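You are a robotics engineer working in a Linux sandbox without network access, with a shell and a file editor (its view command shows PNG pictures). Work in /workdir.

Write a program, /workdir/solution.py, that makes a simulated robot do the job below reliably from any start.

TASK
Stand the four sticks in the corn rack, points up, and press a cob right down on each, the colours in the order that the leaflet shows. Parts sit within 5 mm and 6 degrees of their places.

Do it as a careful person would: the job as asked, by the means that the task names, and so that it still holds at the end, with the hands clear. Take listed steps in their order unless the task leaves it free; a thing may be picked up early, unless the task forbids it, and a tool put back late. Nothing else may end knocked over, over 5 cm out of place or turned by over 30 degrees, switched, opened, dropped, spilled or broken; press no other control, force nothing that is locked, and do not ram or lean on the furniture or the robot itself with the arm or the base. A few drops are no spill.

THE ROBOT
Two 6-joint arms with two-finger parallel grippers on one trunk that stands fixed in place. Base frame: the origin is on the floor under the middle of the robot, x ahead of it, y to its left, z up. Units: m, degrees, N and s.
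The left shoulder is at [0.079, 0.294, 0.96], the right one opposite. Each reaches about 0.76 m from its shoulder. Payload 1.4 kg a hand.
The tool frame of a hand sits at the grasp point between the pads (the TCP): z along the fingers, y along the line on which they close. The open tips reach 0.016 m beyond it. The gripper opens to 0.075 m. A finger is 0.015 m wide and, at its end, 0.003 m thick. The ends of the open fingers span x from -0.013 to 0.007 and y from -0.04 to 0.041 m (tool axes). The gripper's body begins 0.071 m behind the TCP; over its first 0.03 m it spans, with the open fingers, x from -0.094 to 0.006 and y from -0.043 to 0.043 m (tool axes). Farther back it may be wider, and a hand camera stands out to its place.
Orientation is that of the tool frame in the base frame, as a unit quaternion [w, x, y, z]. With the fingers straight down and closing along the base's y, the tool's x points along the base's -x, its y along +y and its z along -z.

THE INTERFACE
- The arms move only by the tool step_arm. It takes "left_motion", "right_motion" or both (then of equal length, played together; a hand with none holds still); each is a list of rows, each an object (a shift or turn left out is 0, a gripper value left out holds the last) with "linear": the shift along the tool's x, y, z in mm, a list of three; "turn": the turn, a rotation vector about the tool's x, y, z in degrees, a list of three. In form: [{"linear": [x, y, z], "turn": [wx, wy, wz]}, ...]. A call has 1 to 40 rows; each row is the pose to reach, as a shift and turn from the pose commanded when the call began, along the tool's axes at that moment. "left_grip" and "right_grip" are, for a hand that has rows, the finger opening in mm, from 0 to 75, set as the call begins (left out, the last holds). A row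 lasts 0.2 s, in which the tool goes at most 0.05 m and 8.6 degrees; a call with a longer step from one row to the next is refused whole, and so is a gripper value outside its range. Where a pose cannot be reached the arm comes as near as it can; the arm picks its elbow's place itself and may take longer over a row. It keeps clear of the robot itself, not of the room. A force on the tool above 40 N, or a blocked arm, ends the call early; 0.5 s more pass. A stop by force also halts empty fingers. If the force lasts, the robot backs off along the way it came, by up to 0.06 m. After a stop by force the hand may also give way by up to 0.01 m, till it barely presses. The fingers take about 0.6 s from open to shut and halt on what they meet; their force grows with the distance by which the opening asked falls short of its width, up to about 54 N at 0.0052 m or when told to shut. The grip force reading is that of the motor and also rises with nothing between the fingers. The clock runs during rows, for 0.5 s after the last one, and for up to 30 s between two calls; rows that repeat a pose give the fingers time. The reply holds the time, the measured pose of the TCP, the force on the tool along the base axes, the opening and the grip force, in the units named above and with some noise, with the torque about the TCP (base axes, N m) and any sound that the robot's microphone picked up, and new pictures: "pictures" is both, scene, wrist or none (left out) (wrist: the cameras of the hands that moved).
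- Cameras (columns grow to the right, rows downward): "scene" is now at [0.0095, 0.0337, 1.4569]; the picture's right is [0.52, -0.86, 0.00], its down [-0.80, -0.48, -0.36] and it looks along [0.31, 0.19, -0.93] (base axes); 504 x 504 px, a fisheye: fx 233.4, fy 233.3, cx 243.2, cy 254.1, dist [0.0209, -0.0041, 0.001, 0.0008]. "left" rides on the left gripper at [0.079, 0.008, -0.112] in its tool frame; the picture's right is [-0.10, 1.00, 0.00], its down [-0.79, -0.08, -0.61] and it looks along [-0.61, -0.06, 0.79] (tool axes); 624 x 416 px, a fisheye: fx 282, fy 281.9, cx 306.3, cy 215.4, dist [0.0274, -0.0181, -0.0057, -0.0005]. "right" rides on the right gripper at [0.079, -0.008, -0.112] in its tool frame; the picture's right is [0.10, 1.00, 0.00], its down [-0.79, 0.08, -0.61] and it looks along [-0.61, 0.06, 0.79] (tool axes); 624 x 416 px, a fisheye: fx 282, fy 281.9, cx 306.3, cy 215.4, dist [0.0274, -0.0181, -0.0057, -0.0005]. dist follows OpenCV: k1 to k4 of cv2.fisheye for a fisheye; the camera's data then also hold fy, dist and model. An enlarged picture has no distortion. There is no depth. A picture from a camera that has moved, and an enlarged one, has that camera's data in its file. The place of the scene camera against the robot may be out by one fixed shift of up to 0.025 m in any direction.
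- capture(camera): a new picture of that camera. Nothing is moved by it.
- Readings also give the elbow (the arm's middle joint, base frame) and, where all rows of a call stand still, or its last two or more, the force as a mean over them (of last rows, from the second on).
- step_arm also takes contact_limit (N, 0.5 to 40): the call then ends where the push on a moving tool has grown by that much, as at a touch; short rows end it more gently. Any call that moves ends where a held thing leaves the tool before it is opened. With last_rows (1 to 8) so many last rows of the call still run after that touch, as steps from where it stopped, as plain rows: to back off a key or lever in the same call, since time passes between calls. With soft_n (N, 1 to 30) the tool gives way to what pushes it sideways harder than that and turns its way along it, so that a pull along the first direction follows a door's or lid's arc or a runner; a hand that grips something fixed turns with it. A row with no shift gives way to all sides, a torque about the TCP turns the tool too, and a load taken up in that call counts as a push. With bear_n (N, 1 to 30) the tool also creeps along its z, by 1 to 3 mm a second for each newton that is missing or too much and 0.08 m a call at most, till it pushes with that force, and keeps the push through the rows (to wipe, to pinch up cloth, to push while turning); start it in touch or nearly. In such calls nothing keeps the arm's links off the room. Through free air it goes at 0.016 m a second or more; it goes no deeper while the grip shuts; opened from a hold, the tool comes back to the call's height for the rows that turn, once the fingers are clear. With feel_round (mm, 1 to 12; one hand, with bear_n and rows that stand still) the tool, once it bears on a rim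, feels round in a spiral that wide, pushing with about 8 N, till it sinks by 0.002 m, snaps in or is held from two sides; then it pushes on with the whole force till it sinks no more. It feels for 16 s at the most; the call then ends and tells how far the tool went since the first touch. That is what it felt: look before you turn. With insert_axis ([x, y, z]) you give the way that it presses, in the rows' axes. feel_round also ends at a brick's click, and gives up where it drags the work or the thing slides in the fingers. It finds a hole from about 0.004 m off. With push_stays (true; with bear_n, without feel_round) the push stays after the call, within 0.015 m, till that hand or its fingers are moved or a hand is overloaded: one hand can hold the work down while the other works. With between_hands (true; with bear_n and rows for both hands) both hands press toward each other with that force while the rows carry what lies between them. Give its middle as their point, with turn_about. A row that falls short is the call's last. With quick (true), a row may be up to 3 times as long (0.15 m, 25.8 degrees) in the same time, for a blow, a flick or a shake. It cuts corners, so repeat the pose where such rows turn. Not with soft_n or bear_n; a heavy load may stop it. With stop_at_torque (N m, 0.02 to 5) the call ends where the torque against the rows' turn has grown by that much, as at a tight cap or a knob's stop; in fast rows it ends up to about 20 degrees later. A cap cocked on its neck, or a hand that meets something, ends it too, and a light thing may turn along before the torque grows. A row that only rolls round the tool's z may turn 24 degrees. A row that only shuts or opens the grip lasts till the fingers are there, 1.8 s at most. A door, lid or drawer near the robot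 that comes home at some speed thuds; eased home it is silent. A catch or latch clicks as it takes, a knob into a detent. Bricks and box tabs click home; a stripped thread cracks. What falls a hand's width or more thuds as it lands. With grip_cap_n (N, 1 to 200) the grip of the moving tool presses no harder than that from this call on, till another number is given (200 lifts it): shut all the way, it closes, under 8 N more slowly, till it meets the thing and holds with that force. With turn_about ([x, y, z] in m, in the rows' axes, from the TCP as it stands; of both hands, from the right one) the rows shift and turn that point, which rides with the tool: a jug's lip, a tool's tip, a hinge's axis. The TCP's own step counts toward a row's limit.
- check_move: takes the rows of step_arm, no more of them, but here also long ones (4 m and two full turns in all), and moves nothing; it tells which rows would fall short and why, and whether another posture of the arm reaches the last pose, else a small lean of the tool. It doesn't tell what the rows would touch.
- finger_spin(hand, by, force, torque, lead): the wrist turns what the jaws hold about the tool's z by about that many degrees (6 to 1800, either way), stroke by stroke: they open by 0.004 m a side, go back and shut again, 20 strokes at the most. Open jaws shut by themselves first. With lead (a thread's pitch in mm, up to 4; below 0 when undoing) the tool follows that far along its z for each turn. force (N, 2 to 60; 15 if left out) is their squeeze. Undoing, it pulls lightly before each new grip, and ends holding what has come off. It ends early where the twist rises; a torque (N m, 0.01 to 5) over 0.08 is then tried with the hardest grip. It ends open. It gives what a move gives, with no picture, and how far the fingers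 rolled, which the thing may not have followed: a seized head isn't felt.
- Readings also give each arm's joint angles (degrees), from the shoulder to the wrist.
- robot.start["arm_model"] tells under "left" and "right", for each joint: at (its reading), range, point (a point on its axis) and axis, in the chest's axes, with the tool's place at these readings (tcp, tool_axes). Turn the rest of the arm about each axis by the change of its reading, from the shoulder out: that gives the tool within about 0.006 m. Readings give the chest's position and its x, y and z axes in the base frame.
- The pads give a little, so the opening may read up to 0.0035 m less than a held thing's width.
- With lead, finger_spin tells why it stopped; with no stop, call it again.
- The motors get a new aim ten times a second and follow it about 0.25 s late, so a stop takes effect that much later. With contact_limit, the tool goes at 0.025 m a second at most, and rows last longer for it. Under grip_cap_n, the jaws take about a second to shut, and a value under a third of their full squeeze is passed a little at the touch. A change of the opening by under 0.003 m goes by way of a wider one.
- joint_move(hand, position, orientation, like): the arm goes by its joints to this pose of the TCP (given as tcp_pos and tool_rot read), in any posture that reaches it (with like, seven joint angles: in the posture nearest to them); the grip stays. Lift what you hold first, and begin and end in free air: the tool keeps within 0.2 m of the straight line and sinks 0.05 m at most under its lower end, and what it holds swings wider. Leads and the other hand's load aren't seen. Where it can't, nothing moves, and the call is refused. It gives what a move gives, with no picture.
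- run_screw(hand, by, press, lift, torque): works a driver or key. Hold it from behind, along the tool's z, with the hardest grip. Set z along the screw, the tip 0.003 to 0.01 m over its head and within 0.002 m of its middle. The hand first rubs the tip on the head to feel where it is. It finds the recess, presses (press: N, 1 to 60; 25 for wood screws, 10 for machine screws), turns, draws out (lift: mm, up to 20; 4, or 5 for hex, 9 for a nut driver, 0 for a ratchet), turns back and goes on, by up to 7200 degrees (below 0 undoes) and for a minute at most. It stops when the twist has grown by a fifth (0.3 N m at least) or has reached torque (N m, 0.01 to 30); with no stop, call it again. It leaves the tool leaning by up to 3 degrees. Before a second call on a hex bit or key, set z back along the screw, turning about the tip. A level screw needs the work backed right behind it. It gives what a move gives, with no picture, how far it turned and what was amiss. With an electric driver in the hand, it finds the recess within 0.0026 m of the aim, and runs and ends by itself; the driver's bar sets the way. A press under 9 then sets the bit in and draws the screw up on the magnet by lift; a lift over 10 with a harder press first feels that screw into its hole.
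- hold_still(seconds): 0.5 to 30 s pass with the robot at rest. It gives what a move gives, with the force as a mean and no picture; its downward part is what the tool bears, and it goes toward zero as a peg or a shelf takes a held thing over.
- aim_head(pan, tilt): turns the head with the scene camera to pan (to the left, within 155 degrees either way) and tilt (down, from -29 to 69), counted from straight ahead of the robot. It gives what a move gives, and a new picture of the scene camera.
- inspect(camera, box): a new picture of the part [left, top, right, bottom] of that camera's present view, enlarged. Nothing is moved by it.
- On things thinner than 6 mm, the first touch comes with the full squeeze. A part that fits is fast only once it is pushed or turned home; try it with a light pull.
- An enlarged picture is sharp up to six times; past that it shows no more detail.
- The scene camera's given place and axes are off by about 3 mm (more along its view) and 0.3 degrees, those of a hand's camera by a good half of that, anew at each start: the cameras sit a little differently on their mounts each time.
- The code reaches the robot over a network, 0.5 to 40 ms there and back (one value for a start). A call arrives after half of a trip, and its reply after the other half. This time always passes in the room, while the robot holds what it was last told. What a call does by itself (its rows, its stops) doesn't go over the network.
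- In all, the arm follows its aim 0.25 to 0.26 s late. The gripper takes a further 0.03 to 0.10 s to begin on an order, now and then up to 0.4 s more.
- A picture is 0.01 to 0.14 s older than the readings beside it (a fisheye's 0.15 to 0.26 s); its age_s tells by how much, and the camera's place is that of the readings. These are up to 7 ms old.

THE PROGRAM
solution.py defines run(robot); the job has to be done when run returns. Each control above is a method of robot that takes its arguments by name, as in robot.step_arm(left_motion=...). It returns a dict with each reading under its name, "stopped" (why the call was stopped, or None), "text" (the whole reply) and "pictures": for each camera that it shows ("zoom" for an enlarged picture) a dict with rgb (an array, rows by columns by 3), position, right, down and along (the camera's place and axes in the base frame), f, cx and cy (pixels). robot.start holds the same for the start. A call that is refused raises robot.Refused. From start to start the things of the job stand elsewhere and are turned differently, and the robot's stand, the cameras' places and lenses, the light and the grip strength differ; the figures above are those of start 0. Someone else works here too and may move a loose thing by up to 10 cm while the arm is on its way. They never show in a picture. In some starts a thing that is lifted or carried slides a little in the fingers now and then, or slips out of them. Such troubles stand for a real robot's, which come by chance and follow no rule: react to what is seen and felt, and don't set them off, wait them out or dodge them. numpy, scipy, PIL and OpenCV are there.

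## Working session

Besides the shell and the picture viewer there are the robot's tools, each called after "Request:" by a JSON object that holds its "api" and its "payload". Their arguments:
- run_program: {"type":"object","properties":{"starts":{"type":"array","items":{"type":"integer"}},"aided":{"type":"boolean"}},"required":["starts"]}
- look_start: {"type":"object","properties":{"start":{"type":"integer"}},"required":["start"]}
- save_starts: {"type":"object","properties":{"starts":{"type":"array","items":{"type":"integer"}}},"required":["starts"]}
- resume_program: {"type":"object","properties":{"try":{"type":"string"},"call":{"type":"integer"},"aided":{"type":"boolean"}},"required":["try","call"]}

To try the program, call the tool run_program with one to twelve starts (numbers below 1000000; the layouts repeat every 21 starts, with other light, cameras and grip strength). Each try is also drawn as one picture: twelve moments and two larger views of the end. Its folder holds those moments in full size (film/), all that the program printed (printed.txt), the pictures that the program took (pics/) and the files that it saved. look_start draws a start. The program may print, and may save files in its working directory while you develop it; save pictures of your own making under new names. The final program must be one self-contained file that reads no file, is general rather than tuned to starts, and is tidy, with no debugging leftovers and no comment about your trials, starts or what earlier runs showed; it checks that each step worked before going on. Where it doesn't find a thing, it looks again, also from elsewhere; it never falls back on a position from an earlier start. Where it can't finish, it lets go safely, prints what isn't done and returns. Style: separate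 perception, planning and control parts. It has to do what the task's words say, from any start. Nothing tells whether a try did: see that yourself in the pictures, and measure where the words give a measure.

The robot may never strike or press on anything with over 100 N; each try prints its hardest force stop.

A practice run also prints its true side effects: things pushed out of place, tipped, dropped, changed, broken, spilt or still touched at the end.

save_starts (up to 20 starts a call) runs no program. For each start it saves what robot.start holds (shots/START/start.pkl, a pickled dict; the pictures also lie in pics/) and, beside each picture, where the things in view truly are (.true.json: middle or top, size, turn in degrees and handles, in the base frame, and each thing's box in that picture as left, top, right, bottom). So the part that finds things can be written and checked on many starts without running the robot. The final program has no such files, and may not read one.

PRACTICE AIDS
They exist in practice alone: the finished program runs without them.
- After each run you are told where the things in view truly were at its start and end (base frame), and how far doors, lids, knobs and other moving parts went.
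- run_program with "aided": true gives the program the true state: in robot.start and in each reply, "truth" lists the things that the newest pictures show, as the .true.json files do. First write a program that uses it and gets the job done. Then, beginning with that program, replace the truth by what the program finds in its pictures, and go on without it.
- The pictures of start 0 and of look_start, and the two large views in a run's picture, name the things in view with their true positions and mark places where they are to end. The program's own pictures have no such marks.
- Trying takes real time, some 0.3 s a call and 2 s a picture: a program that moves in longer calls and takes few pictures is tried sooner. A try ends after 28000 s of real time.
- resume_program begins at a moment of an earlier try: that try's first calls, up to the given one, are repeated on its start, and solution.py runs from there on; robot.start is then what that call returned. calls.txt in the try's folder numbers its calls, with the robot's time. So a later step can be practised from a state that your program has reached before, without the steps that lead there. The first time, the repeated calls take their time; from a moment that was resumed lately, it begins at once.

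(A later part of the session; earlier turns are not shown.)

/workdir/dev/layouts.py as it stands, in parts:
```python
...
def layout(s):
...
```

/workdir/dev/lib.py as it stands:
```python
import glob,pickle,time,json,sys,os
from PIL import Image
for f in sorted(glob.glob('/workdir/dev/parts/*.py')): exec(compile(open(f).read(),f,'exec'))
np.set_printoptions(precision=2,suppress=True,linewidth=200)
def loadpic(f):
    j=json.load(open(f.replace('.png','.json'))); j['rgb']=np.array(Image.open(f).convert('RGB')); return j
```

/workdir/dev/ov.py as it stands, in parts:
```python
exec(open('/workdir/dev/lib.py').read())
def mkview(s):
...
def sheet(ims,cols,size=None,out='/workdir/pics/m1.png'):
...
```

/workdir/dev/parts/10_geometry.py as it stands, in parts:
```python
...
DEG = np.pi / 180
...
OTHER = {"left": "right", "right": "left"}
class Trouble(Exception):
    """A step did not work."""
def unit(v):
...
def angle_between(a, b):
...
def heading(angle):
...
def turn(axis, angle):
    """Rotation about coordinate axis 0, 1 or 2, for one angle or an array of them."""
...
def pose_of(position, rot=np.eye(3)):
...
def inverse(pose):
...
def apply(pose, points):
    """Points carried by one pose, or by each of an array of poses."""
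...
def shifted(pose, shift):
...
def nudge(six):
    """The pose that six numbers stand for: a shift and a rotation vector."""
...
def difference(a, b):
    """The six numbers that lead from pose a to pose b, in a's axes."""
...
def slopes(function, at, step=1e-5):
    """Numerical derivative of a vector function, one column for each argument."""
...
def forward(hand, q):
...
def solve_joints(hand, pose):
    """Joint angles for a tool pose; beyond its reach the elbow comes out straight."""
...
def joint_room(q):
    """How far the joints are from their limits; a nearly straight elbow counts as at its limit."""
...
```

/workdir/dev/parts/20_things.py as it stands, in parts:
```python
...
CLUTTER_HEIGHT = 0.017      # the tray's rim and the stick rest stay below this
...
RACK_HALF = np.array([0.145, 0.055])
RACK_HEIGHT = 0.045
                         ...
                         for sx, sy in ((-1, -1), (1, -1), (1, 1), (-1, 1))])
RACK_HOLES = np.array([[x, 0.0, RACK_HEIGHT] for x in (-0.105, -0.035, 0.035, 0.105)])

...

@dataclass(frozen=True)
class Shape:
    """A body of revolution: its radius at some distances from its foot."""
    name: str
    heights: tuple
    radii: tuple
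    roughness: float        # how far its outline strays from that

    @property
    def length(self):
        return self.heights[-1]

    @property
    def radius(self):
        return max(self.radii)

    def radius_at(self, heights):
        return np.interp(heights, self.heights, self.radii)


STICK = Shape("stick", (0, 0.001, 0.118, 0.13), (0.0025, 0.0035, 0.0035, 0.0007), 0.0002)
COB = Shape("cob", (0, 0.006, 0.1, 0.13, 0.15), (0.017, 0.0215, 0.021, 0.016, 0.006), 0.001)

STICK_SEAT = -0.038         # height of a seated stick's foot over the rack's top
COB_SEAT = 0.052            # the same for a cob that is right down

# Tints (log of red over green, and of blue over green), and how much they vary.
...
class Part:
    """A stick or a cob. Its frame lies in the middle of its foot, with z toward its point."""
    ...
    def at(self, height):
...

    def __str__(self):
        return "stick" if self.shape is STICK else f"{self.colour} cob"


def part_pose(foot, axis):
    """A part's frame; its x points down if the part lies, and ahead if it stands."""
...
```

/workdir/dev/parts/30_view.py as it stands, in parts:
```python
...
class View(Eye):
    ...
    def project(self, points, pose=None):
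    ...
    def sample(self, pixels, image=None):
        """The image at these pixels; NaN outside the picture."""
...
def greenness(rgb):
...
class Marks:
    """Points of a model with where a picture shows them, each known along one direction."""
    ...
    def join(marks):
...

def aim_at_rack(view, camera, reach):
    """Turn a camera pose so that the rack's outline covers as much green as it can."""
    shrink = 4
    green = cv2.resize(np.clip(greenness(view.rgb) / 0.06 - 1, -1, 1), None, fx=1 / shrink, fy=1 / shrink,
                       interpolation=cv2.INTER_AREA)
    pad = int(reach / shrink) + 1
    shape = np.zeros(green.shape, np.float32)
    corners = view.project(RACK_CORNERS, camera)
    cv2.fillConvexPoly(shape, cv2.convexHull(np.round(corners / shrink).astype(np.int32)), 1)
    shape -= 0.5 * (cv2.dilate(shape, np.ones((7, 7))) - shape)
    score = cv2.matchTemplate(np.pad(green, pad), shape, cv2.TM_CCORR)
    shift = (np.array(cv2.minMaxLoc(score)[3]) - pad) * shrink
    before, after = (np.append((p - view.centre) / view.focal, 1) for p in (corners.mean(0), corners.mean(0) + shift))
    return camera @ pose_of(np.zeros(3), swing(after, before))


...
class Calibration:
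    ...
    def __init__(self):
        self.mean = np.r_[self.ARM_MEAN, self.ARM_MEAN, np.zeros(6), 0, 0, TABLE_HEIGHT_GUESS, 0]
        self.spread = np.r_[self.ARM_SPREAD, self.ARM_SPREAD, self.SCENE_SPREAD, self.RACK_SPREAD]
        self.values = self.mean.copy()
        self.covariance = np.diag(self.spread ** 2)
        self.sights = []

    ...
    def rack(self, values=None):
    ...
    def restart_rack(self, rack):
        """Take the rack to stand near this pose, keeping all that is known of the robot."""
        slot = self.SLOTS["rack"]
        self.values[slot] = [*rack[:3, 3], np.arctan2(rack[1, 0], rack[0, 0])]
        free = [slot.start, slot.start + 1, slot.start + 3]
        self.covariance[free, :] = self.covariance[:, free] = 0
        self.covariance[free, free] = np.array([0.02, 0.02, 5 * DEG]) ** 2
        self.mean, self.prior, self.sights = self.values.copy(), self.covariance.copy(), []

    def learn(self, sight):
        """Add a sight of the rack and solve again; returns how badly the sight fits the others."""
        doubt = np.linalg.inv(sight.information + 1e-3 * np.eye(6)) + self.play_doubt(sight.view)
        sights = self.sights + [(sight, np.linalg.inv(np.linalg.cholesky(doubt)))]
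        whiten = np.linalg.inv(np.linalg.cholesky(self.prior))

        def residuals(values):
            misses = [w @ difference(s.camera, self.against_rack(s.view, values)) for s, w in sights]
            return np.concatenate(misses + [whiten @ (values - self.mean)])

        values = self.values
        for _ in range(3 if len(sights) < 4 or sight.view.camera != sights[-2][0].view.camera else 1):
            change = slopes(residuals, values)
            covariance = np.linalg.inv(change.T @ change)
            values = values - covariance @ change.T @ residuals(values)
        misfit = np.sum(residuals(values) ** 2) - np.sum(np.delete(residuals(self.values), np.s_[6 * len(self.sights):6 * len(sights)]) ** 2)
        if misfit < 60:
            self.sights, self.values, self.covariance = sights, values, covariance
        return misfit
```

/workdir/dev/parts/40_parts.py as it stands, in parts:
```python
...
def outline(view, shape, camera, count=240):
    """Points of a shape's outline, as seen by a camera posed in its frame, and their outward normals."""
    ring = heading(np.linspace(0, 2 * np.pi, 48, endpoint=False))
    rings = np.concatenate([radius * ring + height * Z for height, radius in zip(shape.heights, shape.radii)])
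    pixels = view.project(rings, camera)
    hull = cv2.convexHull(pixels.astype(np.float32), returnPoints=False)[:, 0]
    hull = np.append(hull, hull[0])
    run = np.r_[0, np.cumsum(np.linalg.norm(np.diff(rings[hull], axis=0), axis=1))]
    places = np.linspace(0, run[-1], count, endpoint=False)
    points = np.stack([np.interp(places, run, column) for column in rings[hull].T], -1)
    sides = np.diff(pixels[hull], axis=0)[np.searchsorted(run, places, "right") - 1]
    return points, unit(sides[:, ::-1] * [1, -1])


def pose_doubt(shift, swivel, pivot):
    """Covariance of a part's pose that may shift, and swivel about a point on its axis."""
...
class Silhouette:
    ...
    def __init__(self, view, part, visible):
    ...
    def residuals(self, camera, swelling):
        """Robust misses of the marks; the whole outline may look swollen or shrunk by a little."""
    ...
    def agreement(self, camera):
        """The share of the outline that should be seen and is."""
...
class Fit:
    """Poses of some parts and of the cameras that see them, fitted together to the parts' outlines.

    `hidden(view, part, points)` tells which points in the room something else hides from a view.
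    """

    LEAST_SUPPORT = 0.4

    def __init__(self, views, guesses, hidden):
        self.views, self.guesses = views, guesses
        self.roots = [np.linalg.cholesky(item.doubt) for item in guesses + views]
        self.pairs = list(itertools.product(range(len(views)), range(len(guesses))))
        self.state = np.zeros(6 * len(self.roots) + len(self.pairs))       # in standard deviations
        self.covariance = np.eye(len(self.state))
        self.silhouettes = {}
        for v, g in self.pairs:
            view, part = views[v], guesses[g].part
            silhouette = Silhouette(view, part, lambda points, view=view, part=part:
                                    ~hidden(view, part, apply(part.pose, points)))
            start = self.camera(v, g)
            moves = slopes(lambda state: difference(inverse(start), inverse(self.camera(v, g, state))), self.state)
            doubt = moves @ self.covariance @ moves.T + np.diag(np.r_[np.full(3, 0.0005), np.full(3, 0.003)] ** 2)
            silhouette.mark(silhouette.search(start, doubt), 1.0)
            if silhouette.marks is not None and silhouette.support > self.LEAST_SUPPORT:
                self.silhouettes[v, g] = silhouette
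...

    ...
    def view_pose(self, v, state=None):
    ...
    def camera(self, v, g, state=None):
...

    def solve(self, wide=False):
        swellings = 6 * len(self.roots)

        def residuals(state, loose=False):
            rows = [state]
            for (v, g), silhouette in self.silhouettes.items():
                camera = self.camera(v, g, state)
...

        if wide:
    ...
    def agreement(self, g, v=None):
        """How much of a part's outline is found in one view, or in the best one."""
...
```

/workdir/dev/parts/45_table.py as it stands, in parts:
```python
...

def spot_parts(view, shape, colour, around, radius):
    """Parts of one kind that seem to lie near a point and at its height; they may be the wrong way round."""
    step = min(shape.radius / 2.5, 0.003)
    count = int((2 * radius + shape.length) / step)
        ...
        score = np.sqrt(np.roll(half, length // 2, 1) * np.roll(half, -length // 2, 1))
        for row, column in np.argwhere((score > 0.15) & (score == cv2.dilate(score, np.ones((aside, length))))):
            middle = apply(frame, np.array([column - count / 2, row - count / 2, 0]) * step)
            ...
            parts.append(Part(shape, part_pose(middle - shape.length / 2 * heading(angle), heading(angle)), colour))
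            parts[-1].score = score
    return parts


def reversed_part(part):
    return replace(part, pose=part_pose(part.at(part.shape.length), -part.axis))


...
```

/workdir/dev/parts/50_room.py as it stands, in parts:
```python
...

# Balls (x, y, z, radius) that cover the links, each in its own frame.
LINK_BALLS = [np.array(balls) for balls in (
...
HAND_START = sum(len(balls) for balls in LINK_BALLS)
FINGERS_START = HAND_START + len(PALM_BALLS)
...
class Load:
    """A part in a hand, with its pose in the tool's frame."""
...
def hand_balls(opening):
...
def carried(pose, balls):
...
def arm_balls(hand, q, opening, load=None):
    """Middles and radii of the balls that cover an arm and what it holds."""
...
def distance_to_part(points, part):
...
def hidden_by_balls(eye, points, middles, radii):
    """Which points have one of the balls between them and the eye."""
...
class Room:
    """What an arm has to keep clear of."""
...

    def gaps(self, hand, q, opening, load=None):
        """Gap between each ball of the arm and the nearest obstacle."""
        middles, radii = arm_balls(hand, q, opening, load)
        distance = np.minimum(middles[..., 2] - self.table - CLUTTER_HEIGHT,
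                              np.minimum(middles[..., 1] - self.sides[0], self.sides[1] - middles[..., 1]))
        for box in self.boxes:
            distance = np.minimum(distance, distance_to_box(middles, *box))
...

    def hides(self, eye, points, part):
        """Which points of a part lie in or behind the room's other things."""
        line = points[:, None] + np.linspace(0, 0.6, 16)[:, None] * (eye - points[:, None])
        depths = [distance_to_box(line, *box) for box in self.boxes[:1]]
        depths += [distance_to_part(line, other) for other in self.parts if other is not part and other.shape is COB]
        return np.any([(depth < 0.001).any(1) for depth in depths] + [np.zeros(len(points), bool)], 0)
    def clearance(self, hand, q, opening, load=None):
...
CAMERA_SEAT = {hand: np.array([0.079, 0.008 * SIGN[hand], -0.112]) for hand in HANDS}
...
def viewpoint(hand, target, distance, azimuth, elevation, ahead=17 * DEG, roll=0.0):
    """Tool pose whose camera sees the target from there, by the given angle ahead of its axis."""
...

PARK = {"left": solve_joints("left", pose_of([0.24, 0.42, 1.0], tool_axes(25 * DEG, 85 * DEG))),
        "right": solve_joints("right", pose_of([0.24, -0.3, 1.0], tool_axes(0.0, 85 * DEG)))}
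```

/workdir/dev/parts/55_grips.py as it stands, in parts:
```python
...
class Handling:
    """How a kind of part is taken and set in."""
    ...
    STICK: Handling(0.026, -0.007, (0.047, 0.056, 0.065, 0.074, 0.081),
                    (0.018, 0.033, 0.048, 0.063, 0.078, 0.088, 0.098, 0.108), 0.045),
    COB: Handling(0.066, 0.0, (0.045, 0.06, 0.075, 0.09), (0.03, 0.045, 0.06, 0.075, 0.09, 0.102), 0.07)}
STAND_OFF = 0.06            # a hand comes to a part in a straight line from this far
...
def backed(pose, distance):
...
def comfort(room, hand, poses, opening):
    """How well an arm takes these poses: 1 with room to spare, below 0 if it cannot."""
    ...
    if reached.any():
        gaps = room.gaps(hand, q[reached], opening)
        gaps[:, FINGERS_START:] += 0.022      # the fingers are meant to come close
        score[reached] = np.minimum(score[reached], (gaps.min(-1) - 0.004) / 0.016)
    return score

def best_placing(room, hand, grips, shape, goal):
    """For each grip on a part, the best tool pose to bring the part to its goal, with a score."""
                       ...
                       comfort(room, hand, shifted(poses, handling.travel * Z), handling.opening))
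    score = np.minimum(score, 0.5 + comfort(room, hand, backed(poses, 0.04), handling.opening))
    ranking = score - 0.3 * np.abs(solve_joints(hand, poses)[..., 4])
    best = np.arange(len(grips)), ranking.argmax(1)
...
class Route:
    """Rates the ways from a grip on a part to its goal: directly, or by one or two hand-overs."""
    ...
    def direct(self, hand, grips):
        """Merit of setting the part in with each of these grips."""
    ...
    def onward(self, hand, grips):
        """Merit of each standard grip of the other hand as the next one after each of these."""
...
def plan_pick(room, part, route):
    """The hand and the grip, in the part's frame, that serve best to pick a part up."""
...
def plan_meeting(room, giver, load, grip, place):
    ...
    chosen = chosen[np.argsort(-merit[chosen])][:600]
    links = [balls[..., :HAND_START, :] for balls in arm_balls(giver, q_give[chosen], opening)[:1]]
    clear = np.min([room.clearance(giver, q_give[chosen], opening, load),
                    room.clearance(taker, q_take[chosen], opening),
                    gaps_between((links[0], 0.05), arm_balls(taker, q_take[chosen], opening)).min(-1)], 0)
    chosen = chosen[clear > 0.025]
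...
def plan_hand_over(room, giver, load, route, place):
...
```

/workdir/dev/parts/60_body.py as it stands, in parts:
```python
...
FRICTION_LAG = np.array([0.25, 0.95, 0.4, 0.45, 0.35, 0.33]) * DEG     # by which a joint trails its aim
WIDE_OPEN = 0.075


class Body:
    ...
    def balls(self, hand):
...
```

```bash
cd /workdir/dev; python3 - <<'E'
p='parts/40_parts.py'; s=open(p).read()
s=s.replace('''    return points, unit(sides[:, ::-1] * [1, -1])
''','''    normals = unit(sides[:, ::-1] * [1, -1])
    if shape is COB and camera[2, 3] < 0:       # the cut face is in view, and the colour ends at its near rim
        rim = points[:, 2] < 1e-6
        toward, down = unit(camera[:3, 3] * [1, 1, 0]), unit(np.diff(view.project(np.outer([0.01, 0], Z), camera), axis=0)[0])
        points[rim] -= 2 * np.outer(points[rim] @ toward, toward)
        normals[rim] = 2 * np.outer(normals[rim] @ down, down) - normals[rim]
    return points, normals
''')
open(p,'w').write(s)
E
python3 t_leaf.py | sed 's/wo [^;]*;//g' | head -4; python3 t_prof.py | cut -c1-50
cat > t_v.py <<'E'
exec(open('/workdir/dev/ov.py').read())
S=[s for s in pickle.load(open(f'../runs/014_start7/shots.pkl','rb')) if s['tag'] in('hover','prepick','taker')]
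sheet([s['pic']['rgb'] for s in S],3)
E
python3 t_v.py
```

```text
0 -0.495 |     wh 0.97/0.72 m0.45/0.34 [2 0 1]; wh!! 0.43/0.53 m0.26/0.25 ; ye 0.99/0.73 m0.92/0.64 [ 2  1 -2]; re 1.00/0.69 m0.87/0.60 [2 1 0]; pu 0.97/0.71 m0.77/0.50 [ 4  2 -2]; 
1 -0.445 |     wh 0.98/0.66 m0.36/0.30 [0 0 1]; ye 0.90/0.59 m0.89/0.58 [ 3  2 -2]; re 0.96/0.69 m0.74/0.49 [ 3  2 -3]; pu 0.87/0.62 m0.71/0.42 [ 3  2 -1]; 
2 -0.445 |     wh 0.98/0.68 m0.40/0.30 [0 0 4]; ye 0.99/0.68 m0.86/0.57 [2 1 0]; re 0.99/0.62 m0.78/0.49 [2 0 1]; pu 0.94/0.75 m0.73/0.45 [ 3  1 -2]; 
3 -0.495 |     wo!! 0.62/0.69 m0.34/0.37 ; wo!! 0.77/0.77 m0.42/0.45 ; wh 0.99/0.81 m0.45/0.36 [0 1 3]; wh!! 0.58/0.49 m0.26/0.26 ; ye 0.97/0.66 m0.90/0.62 [ 2  1 -1]; re 0.98/0.74 m0.83/0.59 [ 2  1 -1]; pu 0.97/0.67 m0.78/0.52 [ 3  1 -1]; 
prepick left [-1.95  0.65 -0.8 ] 0:-0.1 1:0.0 7:-0
lifted left [-1.46  2.07 -0.88] 0:-0.1 1:0.3 7:-0.
hover left [-0.7   3.18  5.35] 0:-0.3 1:0.2 7:-0.4
hover right [ 1.56 -0.3   1.99] 0:-1.5 1:-1.8 7:-2
stands left [10.21  2.03  9.87] 0:-0.9 1:-0.3 7:-0
stands right [ 1.75 -0.69  2.79] 0:-0.6 1:-0.3 7:-
```

View /workdir/pics/m1.png

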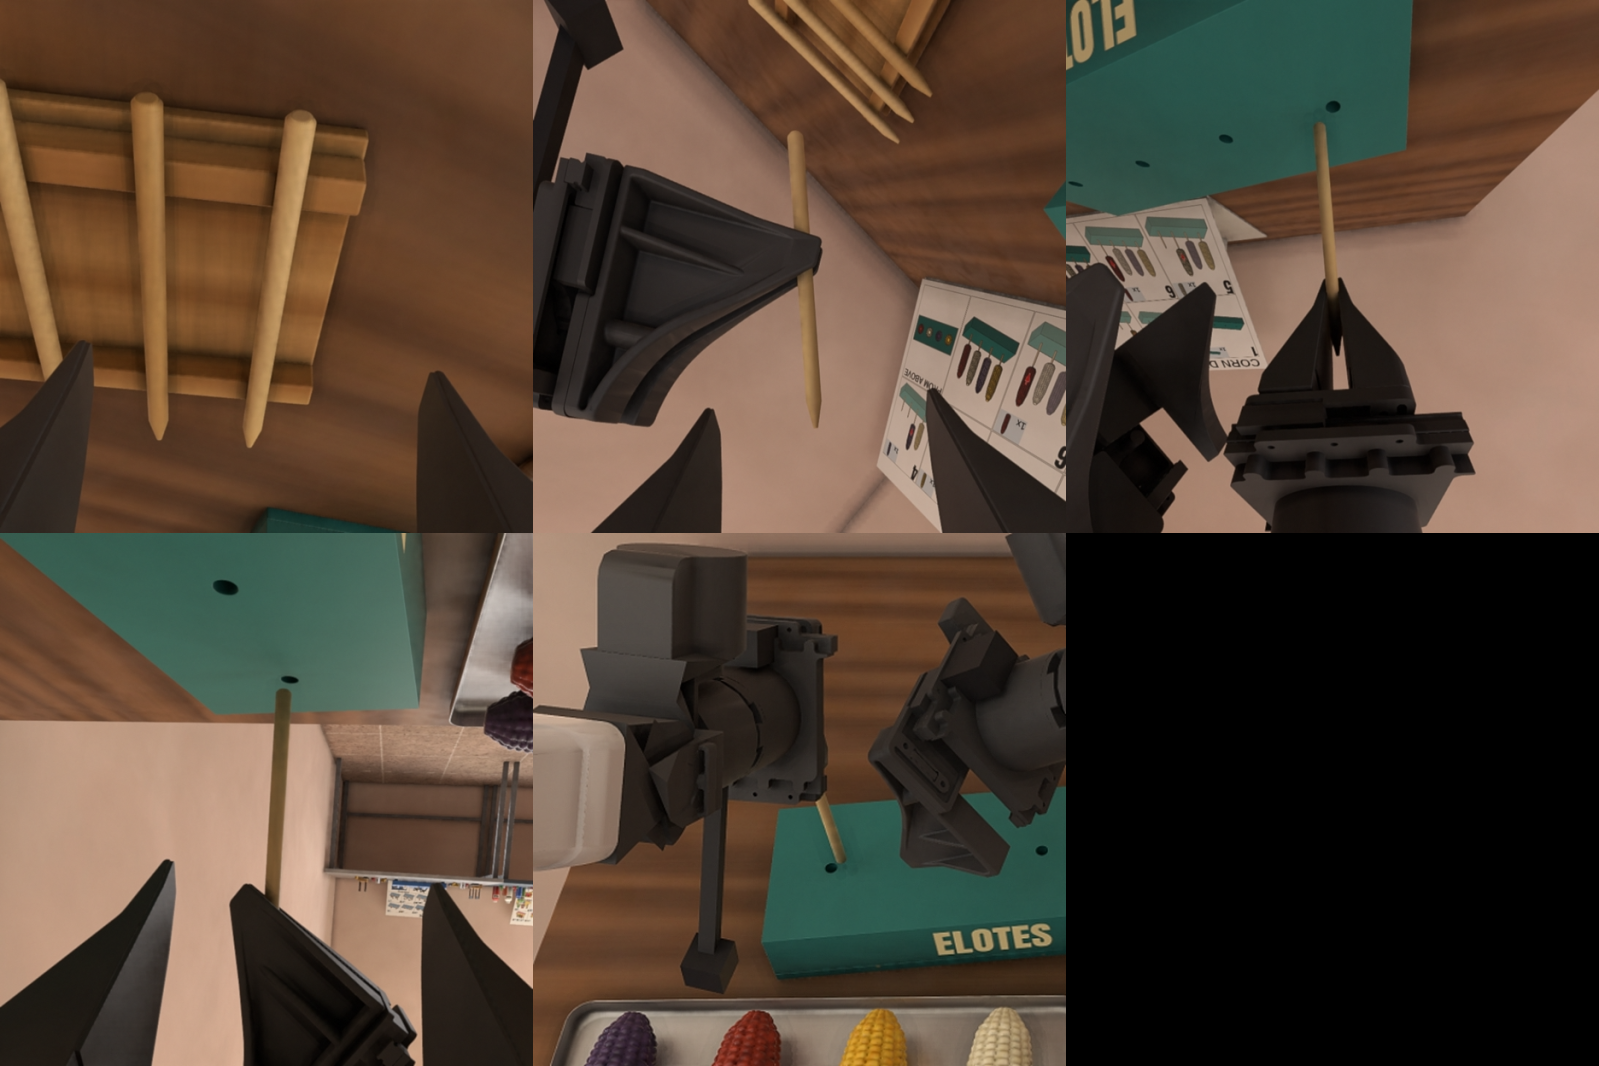

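```bash
cd /workdir/dev; python3 - <<'E'
def sub(p,a,b,n=1):
    s=open(p).read(); assert a in s,(p,a); open(p,'w').write(s.replace(a,b) if n==0 else s.replace(a,b,n))
# ---- things
sub('parts/20_things.py','''RACK_HOLES = np''','''HOLE_RADIUS = 0.0045
RACK_HOLES = np''')
sub('parts/20_things.py','''    roughness: float        # how far its outline strays from that
''','''    roughness: float        # how far its outline strays from that
    weight: float           # in N
    seat: float             # height of its foot over the rack's top when it is right down
''')
sub('parts/20_things.py','0.0007), 0.0002)','0.0007), 0.0002, 0.0, -0.038)')
sub('parts/20_things.py','''0.006), 0.001)

STICK_SEAT = -0.038         # height of a seated stick's foot over the rack's top
COB_SEAT = 0.052            # the same for a cob that is right down
''','''0.006), 0.001, 2.1, 0.052)
''')
sub('parts/20_things.py','''    def __str__(self):
        return "stick" if self.shape is STICK else f"{self.colour} cob"
''','''    @property
    def ends(self):
        return self.at(np.array([0, self.shape.length]))

    def __str__(self):
        return name_of(self.colour)


def name_of(colour):
    return "stick" if colour == "wood" else f"{colour} cob"


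def shape_of(colour):
    return STICK if colour == "wood" else COB
''')
# ---- hole marks
sub('parts/30_view.py','''def aim_at_rack(''','''def find_hole(view, hole):
    """Marks for the dark mouth of an empty hole that should lie at a point, or None."""
    rim = view.project(hole + HOLE_RADIUS * heading(np.linspace(0, 2 * np.pi, 24))).astype(np.float32)
    if not np.isfinite(view.sample(rim)).all():
        return None
    ground = cv2.morphologyEx(view.rgb, cv2.MORPH_CLOSE, np.ones((int(np.ptp(rim, axis=0).max()) + 4,) * 2))
    dark = (view.rgb[..., 1] < 0.62 * ground[..., 1]) & (greenness(ground) > 0.07)
    _, _, stats, middles = cv2.connectedComponentsWithStats(dark.astype(np.uint8))
    moves = slopes(lambda six: view.project(hole, view.pose @ nudge(six)), np.zeros(6))
    misses = middles - view.project(hole)
    strangeness = np.sum(misses @ np.linalg.inv(moves @ view.doubt @ moves.T) * misses, 1)
    strangeness += (np.log(stats[:, cv2.CC_STAT_AREA] / max(cv2.contourArea(rim), 1)) / 0.15) ** 2
    strangeness += (np.log(stats[:, cv2.CC_STAT_WIDTH] / (np.ptp(rim[:, 0]) + 1)) / 0.1) ** 2
    if strangeness.min() > 25:
        return None
    error = 0.3 + 0.01 * np.ptp(rim[:, 0])
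    return Marks(np.tile(hole, (2, 1)), np.tile(middles[strangeness.argmin()], (2, 1)), np.eye(2), np.full(2, 1 / error))


def aim_at_rack(''')
sub('parts/30_view.py','''        misfit = np.sum(residuals(values) ** 2) - np.sum(np.delete(residuals(self.values), np.s_[6 * len(self.sights):6 * len(sights)]) ** 2)
        if misfit < 60:
            self.sights, self.values, self.covariance = sights, values, covariance
        return misfit''','''        cost = np.sum(residuals(values) ** 2)
        if cost > self.cost + 60:
            return False
        self.sights, self.values, self.covariance, self.cost = sights, values, covariance, cost
        return True''')
sub('parts/30_view.py','returns how badly the sight fits the others','a sight that contradicts the others is turned down')
sub('parts/30_view.py','''        self.mean, self.prior, self.sights = self.values.copy(), self.covariance.copy(), []''','''        self.mean, self.prior, self.sights, self.cost = self.values.copy(), self.covariance.copy(), [], 0.0''')
sub('parts/30_view.py','''        self.covariance = np.diag(self.spread ** 2)
        self.sights = []''','''        self.covariance = np.diag(self.spread ** 2)
        self.prior, self.sights, self.cost = self.covariance, [], 0.0''')
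# ---- Fit with anchors
sub('parts/40_parts.py','''hides from a view.
    """''','''hides from a view.
    `anchors` has for some views, by their number, marks of points whose place in the room is known.
    """''')
sub('parts/40_parts.py','''    def __init__(self, views, guesses, hidden):
        self.views, self.guesses = views, guesses''','''    def __init__(self, views, guesses, hidden, anchors=None):
        self.views, self.guesses, self.anchors = views, guesses, anchors or {}''')
sub('parts/40_parts.py','''        self.silhouettes = {}
        for v, g in self.pairs:''','''        self.silhouettes = {}
        if self.anchors:
            self.solve()
        for v, g in self.pairs:''')
sub('parts/40_parts.py','''            moves = slopes(lambda state: difference(inverse(start), inverse(self.camera(v, g, state))), self.state)
            doubt = moves @ self.covariance @ moves.T + np.diag(np.r_[np.full(3, 0.0005), np.full(3, 0.003)] ** 2)
''','''            doubt = self.doubt_of(lambda state: difference(inverse(start), inverse(self.camera(v, g, state))))
            doubt += np.diag(np.r_[np.full(3, 0.0005), np.full(3, 0.003)] ** 2)
''')
sub('parts/40_parts.py','''    def solve(self, wide=False):''','''    def as_seen(self, v, pose):
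        """Where a fitted pose lies for the arm that carries a view's camera, going by that arm's readings."""
        return self.views[v].pose @ inverse(self.view_pose(v)) @ pose

    def doubt_of(self, function):
        """Covariance of some function of the fitted state."""
        moves = slopes(function, self.state)
        return moves @ self.covariance @ moves.T

    def solve(self, wide=False):''')
sub('parts/40_parts.py','''            rows = [state]
''','''            rows = [state] + [marks.misses(self.views[v], self.view_pose(v, state)) * marks.weights
                              for v, marks in self.anchors.items()]
''')
sub('parts/40_parts.py','''@dataclass
class Guess:''','''def held_doubt(seat, looseness):
    """Covariance of the pose of a part that may have slid and swung between the pads."""
    spread = np.array([0.004, 0.002, 0.004, 1.2 * DEG, 4 * DEG, 1.2 * DEG]) * looseness ** np.array([1, 0.4, 1, 0.4, 1, 0.4])
    moves = slopes(lambda six: difference(seat, nudge(six) @ seat), np.zeros(6)) * spread
    return moves @ moves.T


@dataclass
class Guess:''')
# ---- table
sub('parts/45_table.py','''def spot_parts(view, shape, colour, around, radius):
    """Parts of one kind that seem to lie near a point and at its height; they may be the wrong way round."""
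''','''def spot_parts(view, colour, around, radius):
    """Parts of one colour that seem to lie near a point and at its height; they may be the wrong way round."""
    shape = shape_of(colour)
''')
sub('parts/45_table.py','score > 0.15','score > 0.38')
sub('parts/45_table.py','            parts[-1].score = score\n','')
sub('parts/45_table.py','''def reversed_part(part):
    return replace(part, pose=part_pose(part.at(part.shape.length), -part.axis))
''','''def confirm_part(view, spotted, hidden):
    """A spotted part, the right way round and fitted to its outline; None if the outline isn't there."""
    shape = spotted.shape
    doubt = pose_doubt([0.008, 0.003, 0.008], [4 * DEG, 3 * DEG], shape.length / 2)
    ways = [spotted, replace(spotted, pose=part_pose(spotted.at(shape.length), -spotted.axis))]
    fit = max((Fit([view], [Guess(part, doubt)], hidden) for part in ways),
              key=lambda fit: sum(silhouette.merit for silhouette in fit.silhouettes.values()))
    if fit.agreement(0) < (0.82 if shape is STICK else 0.68):
        return None
    pose = fit.as_seen(0, fit.part_pose(0))
    return replace(spotted, pose=part_pose(pose[:3, 3], pose[:3, 2]))
''')
# ---- room: fingers may go down to the table, but keep clear of all else
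sub('parts/50_room.py','''    def gaps(self, hand, q, opening, load=None):
        """Gap between each ball of the arm and the nearest obstacle."""
        middles, radii = arm_balls(hand, q, opening, load)
        distance = np.minimum(middles[..., 2] - self.table - CLUTTER_HEIGHT,
                              np.minimum(middles[..., 1] - self.sides[0], self.sides[1] - middles[..., 1]))
''','''    def gaps(self, hand, q, opening, load=None, reaching=False):
        """Gap between each ball of the arm and the nearest obstacle; reaching fingers may touch the table."""
        middles, radii = arm_balls(hand, q, opening, load)
        distance = middles[..., 2] - self.table - CLUTTER_HEIGHT
        if reaching:
            distance[..., FINGERS_START:] += CLUTTER_HEIGHT + 0.012
        distance = np.minimum(distance, np.minimum(middles[..., 1] - self.sides[0], self.sides[1] - middles[..., 1]))
''')
sub('parts/55_grips.py','''        gaps = room.gaps(hand, q[reached], opening)
        gaps[:, FINGERS_START:] += 0.022      # the fingers are meant to come close
        score[reached] = np.minimum(score[reached], (gaps.min(-1) - 0.004) / 0.016)
''','''        gaps = room.gaps(hand, q[reached], opening, reaching=True)
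        score[reached] = np.min([score[reached], (gaps[:, :FINGERS_START].min(-1) - 0.004) / 0.016,
                                 gaps[:, FINGERS_START:].min(-1) / 0.008], 0)
''')
sub('parts/55_grips.py','''    score = np.minimum(score, 0.5 + comfort(room, hand, backed(poses, 0.04), handling.opening))
''','')
sub('parts/55_grips.py','''    links = [balls[..., :HAND_START, :] for balls in arm_balls(giver, q_give[chosen], opening)[:1]]
''','''    links = arm_balls(giver, q_give[chosen], opening)[0][:, :HAND_START]
''')
sub('parts/55_grips.py','(links[0], 0.05)','(links, 0.05)')
sub('parts/55_grips.py','''    COB: Handling(0.066, 0.0, (0.045, 0.06, 0.075, 0.09), (0.03, 0.045, 0.06, 0.075, 0.09, 0.102), 0.07)}''','''    COB: Handling(0.064, 0.0, (0.045, 0.06, 0.075, 0.09), (0.03, 0.045, 0.06, 0.075, 0.09, 0.102), 0.06)}''')
sub('parts/55_grips.py','0.108), 0.045)','0.108), 0.06)')
sub('parts/50_room.py','''PARK = {''','''def plan_watch(room, hand, vital, wanted, eyes):
    """Posture from which a hand's camera sees the vital points, and most of the wanted ones, from a new side."""
    random = np.random.default_rng(4)
    n = 6000
    target = vital.mean(0)
    azimuth, distance = random.uniform(-120, 120, n) * DEG, random.uniform(0.18, 0.55, n)
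    elevation, roll = random.uniform(11, 45, n) * DEG, random.normal(0, 8, n) * DEG
    poses = viewpoint(hand, target, distance, azimuth, elevation, random.uniform(12, 26, n) * DEG, roll)
    q = solve_joints(hand, poses)
    novelty = np.min([np.abs(np.sin(azimuth - np.arctan2(*(target - eye)[1::-1]))) for eye in eyes], 0)
    merit = novelty - 1.2 * distance - 0.5 * elevation - 0.3 * np.abs(roll)
    chosen = np.flatnonzero(joint_room(q) > 5 * DEG)
    chosen = chosen[room.clearance(hand, q[chosen], WIDE_OPEN) > 0.035]
    points = np.r_[vital, wanted]
    best = (-np.inf, None)
    for k in chosen[np.argsort(-merit[chosen])]:
        if merit[k] < best[0]:
            break
        eye = apply(poses[k], CAMERA_SEAT[hand])
        lines = eye + np.linspace(0, 1.4, 90)[:, None, None] * (vital - eye)
        if any((distance_to_part(lines if part.shape is STICK else lines[:64], part) < 0.01).any() for part in room.parts):
            continue
        hidden = (hidden_by_balls(eye, points, room.other_arm[0], room.other_arm[1] + 0.004)
                  | hidden_by_balls(eye, points, *carried(poses[k], hand_balls(WIDE_OPEN))) | room.hides(eye, points))
        if not hidden[:len(vital)].any() and merit[k] - 0.5 * hidden.mean() > best[0]:
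            best = (merit[k] - 0.5 * hidden.mean(), q[k])
    if best[1] is None:
        raise Trouble(f"the {hand} hand finds no place to watch from")
    return best[1]


def plan_retreat(room, hand, pose, opening, load=None, distance=0.07):
    """Tool pose to draw back to in a straight line, with the fingers sliding along what lies between them."""
    ways = turn(1, np.arange(-90, 91, 10) * DEG) @ -Z @ pose[:3, :3].T
    ways = np.r_[ways, [Z]] if load else ways
    steps = np.linspace(0, distance, 8)[:, None, None] * ways
    q = solve_joints(hand, shifted(pose, steps))
    gaps = room.gaps(hand, q, opening, load)
    scraping = np.minimum(gaps - np.minimum(gaps[0], 0.015), 0).min((0, 2))
    merit = (np.minimum(gaps[-1].min(-1), 0.04) + 3 * scraping + 0.3 * np.minimum(joint_room(q[1:]).min(0), 3 * DEG)
             + (0.03 if load else 0.005) * ways[:, 2])
    return shifted(pose, steps[-1, merit.argmax()])


PARK = {''')
sub('parts/50_room.py','''    def hides(self, eye, points, part):
        """Which points of a part lie in or behind the room's other things."""''','''    def hides(self, eye, points):
        """Which points lie in or behind the rack or one of the room's cobs."""''')
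sub('parts/50_room.py','for other in self.parts if other is not part and other.shape is COB]','for part in self.parts if part.shape is COB]')
sub('parts/50_room.py','distance_to_part(line, other)','distance_to_part(line, part)')
sub('parts/50_room.py','''# Balls (x, y, z''','''WIDE_OPEN = 0.075

# Balls (x, y, z''')
sub('parts/60_body.py','WIDE_OPEN = 0.075\n','STIFFNESS = np.array([80, 80, 80, 10, 10, 10])      # of the joints, in N m for a radian\n')
E
cat > t_plan.py <<'E'
exec(open('/workdir/dev/lib.py').read())
from layouts import layout
def nm(h,g): return f'{h[0]}{g[2,3]*1000:.0f}/{np.arcsin(-g[2,2])/DEG:.0f}'
for s in map(int,sys.argv[1:]):
    L=layout(s); rack=pose_of([*L['rack'][0][:2],0.74],turn(2,L['rack'][1]))
    cobs={k:Part(COB,part_pose(c-0.075*heading(a),heading(a)),k) for k,(c,a) in L['cobs'].items()}
    sticks=[Part(STICK,part_pose(c-0.065*heading(a),heading(a))) for c,a in L['sticks']]
    if len(sticks)<4 or len(cobs)<4: print(s,'incomplete',len(sticks),len(cobs)); continue
    parts=list(cobs.values())+sticks
    boxes=((rack@pose_of([0,0,RACK_HEIGHT/2]),np.r_[RACK_HALF,RACK_HEIGHT/2]),)
    out=[]; t=time.time()
    for i,p in enumerate(sticks+[cobs[k] for k in ('yellow','purple','white','red')]):
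        hole=apply(rack,RACK_HOLES[i%4]); goal=part_pose(hole+p.shape.seat*Z,Z)
        room=Room(sides=(-0.43,0.6),boxes=boxes,parts=[a for a in parts if a is not p]); proom=replace(room,parts=[a for a in room.parts if i<4 or a is not sticks[i-4]])
        R=Route(proom,p.shape,goal); txt=''
        try:
            h,g=plan_pick(room,p,R); txt=nm(h,g)
            for k in range(4):
                if R.direct(h,g[None])[0]>=R.onward(h,g[None]).max(): break
                q,g2=plan_hand_over(room,h,Load(p,inverse(g)),R,np.array([0.45,0.0,0.92])); h=OTHER[h]; txt+='>'+nm(h,g2); g=g2
            T,sc=best_placing(proom,h,g[None],p.shape,goal); T=T[0]; txt+='(%.1f)'%sc[0]
            mouth=hole+(0.092 if i>3 else 0)*Z; hover=shifted(T,(mouth-goal[:3,3])+0.006*Z)
            arm=arm_balls(h,solve_joints(h,hover),2*p.shape.radius); eye=apply(hover,CAMERA_SEAT[h])
            q=plan_watch(replace(proom,other_arm=arm),OTHER[h],mouth+np.outer([0.002,0.015],Z),mouth+np.outer(np.linspace(-0.08*(i>3),0.13,12),Z),[eye])
            e=mouth-apply(forward(OTHER[h],q),CAMERA_SEAT[OTHER[h]]); txt+='w%.0f/%.0f/%.0f'%(np.linalg.norm(e)*100,angle_between(e*[1,1,0],(mouth-eye)*[1,1,0])/DEG,np.arcsin(-unit(e)[2])/DEG)
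        except Trouble as e: txt+=' '+str(e)
        out.append(txt); p.pose=goal
    print(s,'%.2f %.2f'%tuple(rack[:2,3]),'%.0fs'%(time.time()-t),' | '.join(out))
E
(python3 t_plan.py 0 1 2 3 4 5 6 7 8 9 10 > /tmp/a.txt &  python3 t_plan.py 11 12 13 14 15 16 17 18 19 20 > /tmp/b.txt; wait); cat /tmp/a.txt /tmp/b.txt
```

```text
0 0.70 0.05 11s r46/-6>l108/22(1.0)w27/74/14 | r46/-6>l108/22(1.0)w24/88/14 | r46/-6>l108/22(1.0)w23/94/15 | r46/-6>l108/16(1.0)w27/92/14 | l75/-6(1.0)w34/84/15 | l75/-0(1.0)w41/47/14 | l75/-12(0.8)w29/67/13 | l75/-6(0.8)w34/69/15
1 0.59 0.15 15s r46/-6>l108/22(1.0)w26/71/15 | r46/-6>l108/22(1.0)w24/94/15 | r46/-6>l108/22(1.0)w24/94/15 | r46/-6>l108/22(1.0)w24/94/15 | l75/-0(1.0)w26/85/15 | l75/-0(1.0)w39/51/14 | l75/-0(1.0)w39/51/14 | l75/-0(1.0)w39/51/14
2 0.58 0.10 17s r46/-6>l108/22(1.0)w24/92/14 | r46/-6>l108/22(1.0)w25/92/13 | r46/-6>l108/22(1.0)w24/94/14 | r46/-6>l108/22(1.0)w23/94/15 | l75/-0(1.0)w25/93/13 | l75/-0(1.0)w31/53/15 | l75/-0(1.0)w31/53/15 | l75/-0(1.0)w31/53/15
3 0.75 0.08 12s r46/-6>l108/22(1.0)w32/77/15 | r46/-6>l108/22(1.0)w26/79/16 | r46/-6>l108/16(0.4)w26/79/16 | r80/-12>l33/-32>r108/16(1.0)w32/86/13 | l90/-18(0.8)w38/76/14 | l90/-12(1.0)w38/49/14 | r45/-30>l102/-0(0.9)w35/62/13 | l45/-24>r102/-0(1.0)w31/81/15
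4 0.70 0.17 13s r45/-18>l98/28(1.0)w34/73/15 | r46/-6>l108/22(1.0)w34/79/15 | r46/-6>l108/22(1.0)w27/74/14 | r46/-6>l108/16(1.0)w26/74/18 | l75/-0(1.0)w38/72/14 | l75/-0(1.0)w45/50/12 | l75/-6(1.0)w41/47/14 | l75/-0(1.0)w41/47/14
5 0.72 0.19 13s  the stick is out of reach | r46/-6>l108/28(1.0)w35/80/13 | r46/-6>l108/22(1.0)w27/80/14 | r46/-6>l108/22(1.0)w25/86/13 | l90/-12(0.2)w37/64/13 | l75/-0(1.0)w41/47/13 | l90/-0(1.0)w34/84/15 | l75/-0(1.0)w26/85/15
6 0.70 0.03 14s r46/-6>l108/22(1.0)w27/92/14 | r46/-6>l108/22(1.0)w27/92/14 | r46/-6>l108/22(1.0)w27/92/14 | r65/-0>l18/-32>r78/36(1.0)w32/87/13 | l75/-12(1.0)w34/63/15 | l90/-6(1.0)w41/47/14 | r75/-12(0.9)w31/78/15 | l75/-6(0.7)w32/72/16
7 0.58 0.12 20s r46/-6>l108/22(1.0)w25/80/13 | l46/-12>r78/28(1.0)w28/89/14 | r46/-6>l108/22(1.0)w22/96/14 | r46/-6>l108/22(1.0)w23/94/15 | l75/-0(1.0)w24/95/14 | l75/-0(1.0)w33/51/14 | l75/-0(1.0)w33/51/14 | l75/6(1.0)w33/51/14
8 0.64 0.18 15s r46/-6>l108/22(1.0)w27/80/14 | r46/-6>l108/22(1.0)w26/89/15 | r46/-6>l108/22(1.0)w25/92/13 | r46/-6>l108/22(1.0)w22/96/14 | l75/-0(1.0)w34/74/15 | l75/-0(1.0)w35/48/14 | l75/-0(1.0)w35/48/14 | l75/-0(1.0)w35/48/14
9 0.74 -0.08 13s r46/-6>l108/16(0.8)w24/94/14 | r80/-6>l33/-32>r108/16(1.0)w28/85/14 | r65/-0>l18/-32>r78/28(1.0)w32/84/13 | r65/-0>l18/-32>r78/28(1.0)w32/78/13 | l45/-24>r102/-0(1.0)w25/86/16 | l45/-24>r102/8(1.0)w31/84/15 | r75/-12(0.9)w31/78/15 | l45/-36>r90/8(1.0)w33/81/15
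10 0.70 -0.04 12s r46/-6>l108/22(1.0)w27/92/14 | r46/-6>l108/22(1.0)w27/92/14 | r64/-6>l18/-32>r78/36(1.0)w32/87/13 | r64/-12>l18/-32>r78/36(1.0)w32/81/13 | l75/-18(0.5)w29/68/13 | l75/-6(0.8)w29/67/13 | r75/-12(0.9)w31/80/15 | l45/-30>r90/28(1.0)w28/83/14
11 0.60 0.13 15s r46/-6>l108/22(1.0)w26/77/15 | r46/-6>l108/16(1.0)w39/37/14 | r46/-6>l108/22(1.0)w22/96/14 | r46/-6>l108/22(1.0)w23/94/15 | l75/-0(1.0)w26/85/15 | l75/-0(1.0)w39/51/14 | l75/-0(1.0)w39/51/14 | l75/-0(1.0)w39/51/14
12 0.70 0.03 13s r46/-6>l108/22(1.0)w27/86/14 | r46/-6>l108/22(1.0)w27/86/14 | r46/-6>l108/22(1.0)w24/94/14 | r46/-6>l108/16(0.7)w24/100/14 | l75/-12(1.0)w34/91/15 | l75/-0(1.0)w41/47/14 | r75/-12(0.9)w31/78/15 | l75/-6(0.7)w32/72/16
13 0.70 0.13 11s r46/-6>l108/22(1.0)w29/67/13 | r46/-6>l108/22(1.0)w27/80/14 | r46/-6>l108/22(1.0)w27/86/14 | r46/-6>l108/22(1.0)w23/94/15 | l75/-6(1.0)w31/72/14 | l75/-0(1.0)w41/47/14 | l75/-6(1.0)w41/47/14 | l90/-12(1.0)w34/51/15
14 0.59 0.18 17s r46/-6>l108/22(1.0)w26/83/15 | r46/-6>l108/22(1.0)w25/86/13 | r46/-6>l108/22(1.0)w23/94/15 | r46/-6>l108/22(1.0)w22/96/14 | l75/-0(1.0)w29/72/13 | l75/-0(1.0)w35/54/14 | l75/-0(1.0)w31/53/15 | l75/-0(1.0)w31/53/15
15 0.60 0.12 18s r46/-6>l108/22(1.0)w26/77/15 | r46/-6>l108/22(1.0)w22/96/14 | r46/-6>l108/22(1.0)w22/96/14 | r46/-6>l108/22(1.0)w23/94/15 | l75/-0(1.0)w26/85/15 | l75/-0(1.0)w39/51/14 | l75/-0(1.0)w39/51/14 | l75/-0(1.0)w39/51/14
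16 0.64 0.12 17s r47/-0>l78/28(1.0)w24/96/17 | r47/-0>l78/28(1.0)w39/42/14 | r46/-6>l78/28(1.0)w30/59/16 | r84/24(1.0)w32/95/13 | l75/-0(1.0)w27/76/14 | l75/-0(1.0)w39/51/14 | l75/-0(1.0)w39/51/14 | l75/-0(1.0)w39/51/14
17 0.70 0.03 12s r46/-6>l108/22(1.0)w27/92/14 | r46/-6>l108/22(1.0)w27/92/14 | r46/-6>l108/22(1.0)w27/92/14 | r46/-6>l108/16(0.5)w27/86/14 | l75/-6(1.0)w26/87/16 | l75/-0(1.0)w41/47/14 | l75/-12(0.8)w29/65/13 | l75/-6(0.7)w32/72/16
18 0.75 0.07 12s r46/-6>l108/22(1.0)w29/73/13 | r46/-6>l108/22(1.0)w26/79/16 | r46/-6>l108/16(0.6)w26/85/16 | r64/-12>l18/-32>r108/16(1.0)w32/91/13 | l75/-12(1.0)w38/61/14 | l75/-12(0.8)w35/64/13 | l90/-18(0.8)w38/66/14 | l45/-24>r102/8(1.0)w31/84/15
19 0.70 0.03 14s r46/-6>l108/22(1.0)w27/92/14 | r46/-6>l108/22(1.0)w27/92/14 | r46/-6>l108/22(1.0)w27/92/14 | r65/-0>l18/-32>r78/36(1.0)w32/87/13 | l75/-12(1.0)w34/69/15 | l75/-0(1.0)w41/47/14 | l75/-12(0.8)w29/65/13 | l75/-6(0.7)w32/72/16
20 0.75 0.09 11s r45/-18>l98/28(1.0)w35/80/13 | r45/-18>l98/28(1.0)w27/69/16 | r46/-6>l108/22(1.0)w26/79/16 | l42/-42>r108/16(1.0)w32/91/13 | l75/-12(1.0)w38/93/14 | l90/-12(1.0)w38/49/14 | l90/-18(0.8)w38/68/14 | l75/-12(0.7)w35/70/13
```

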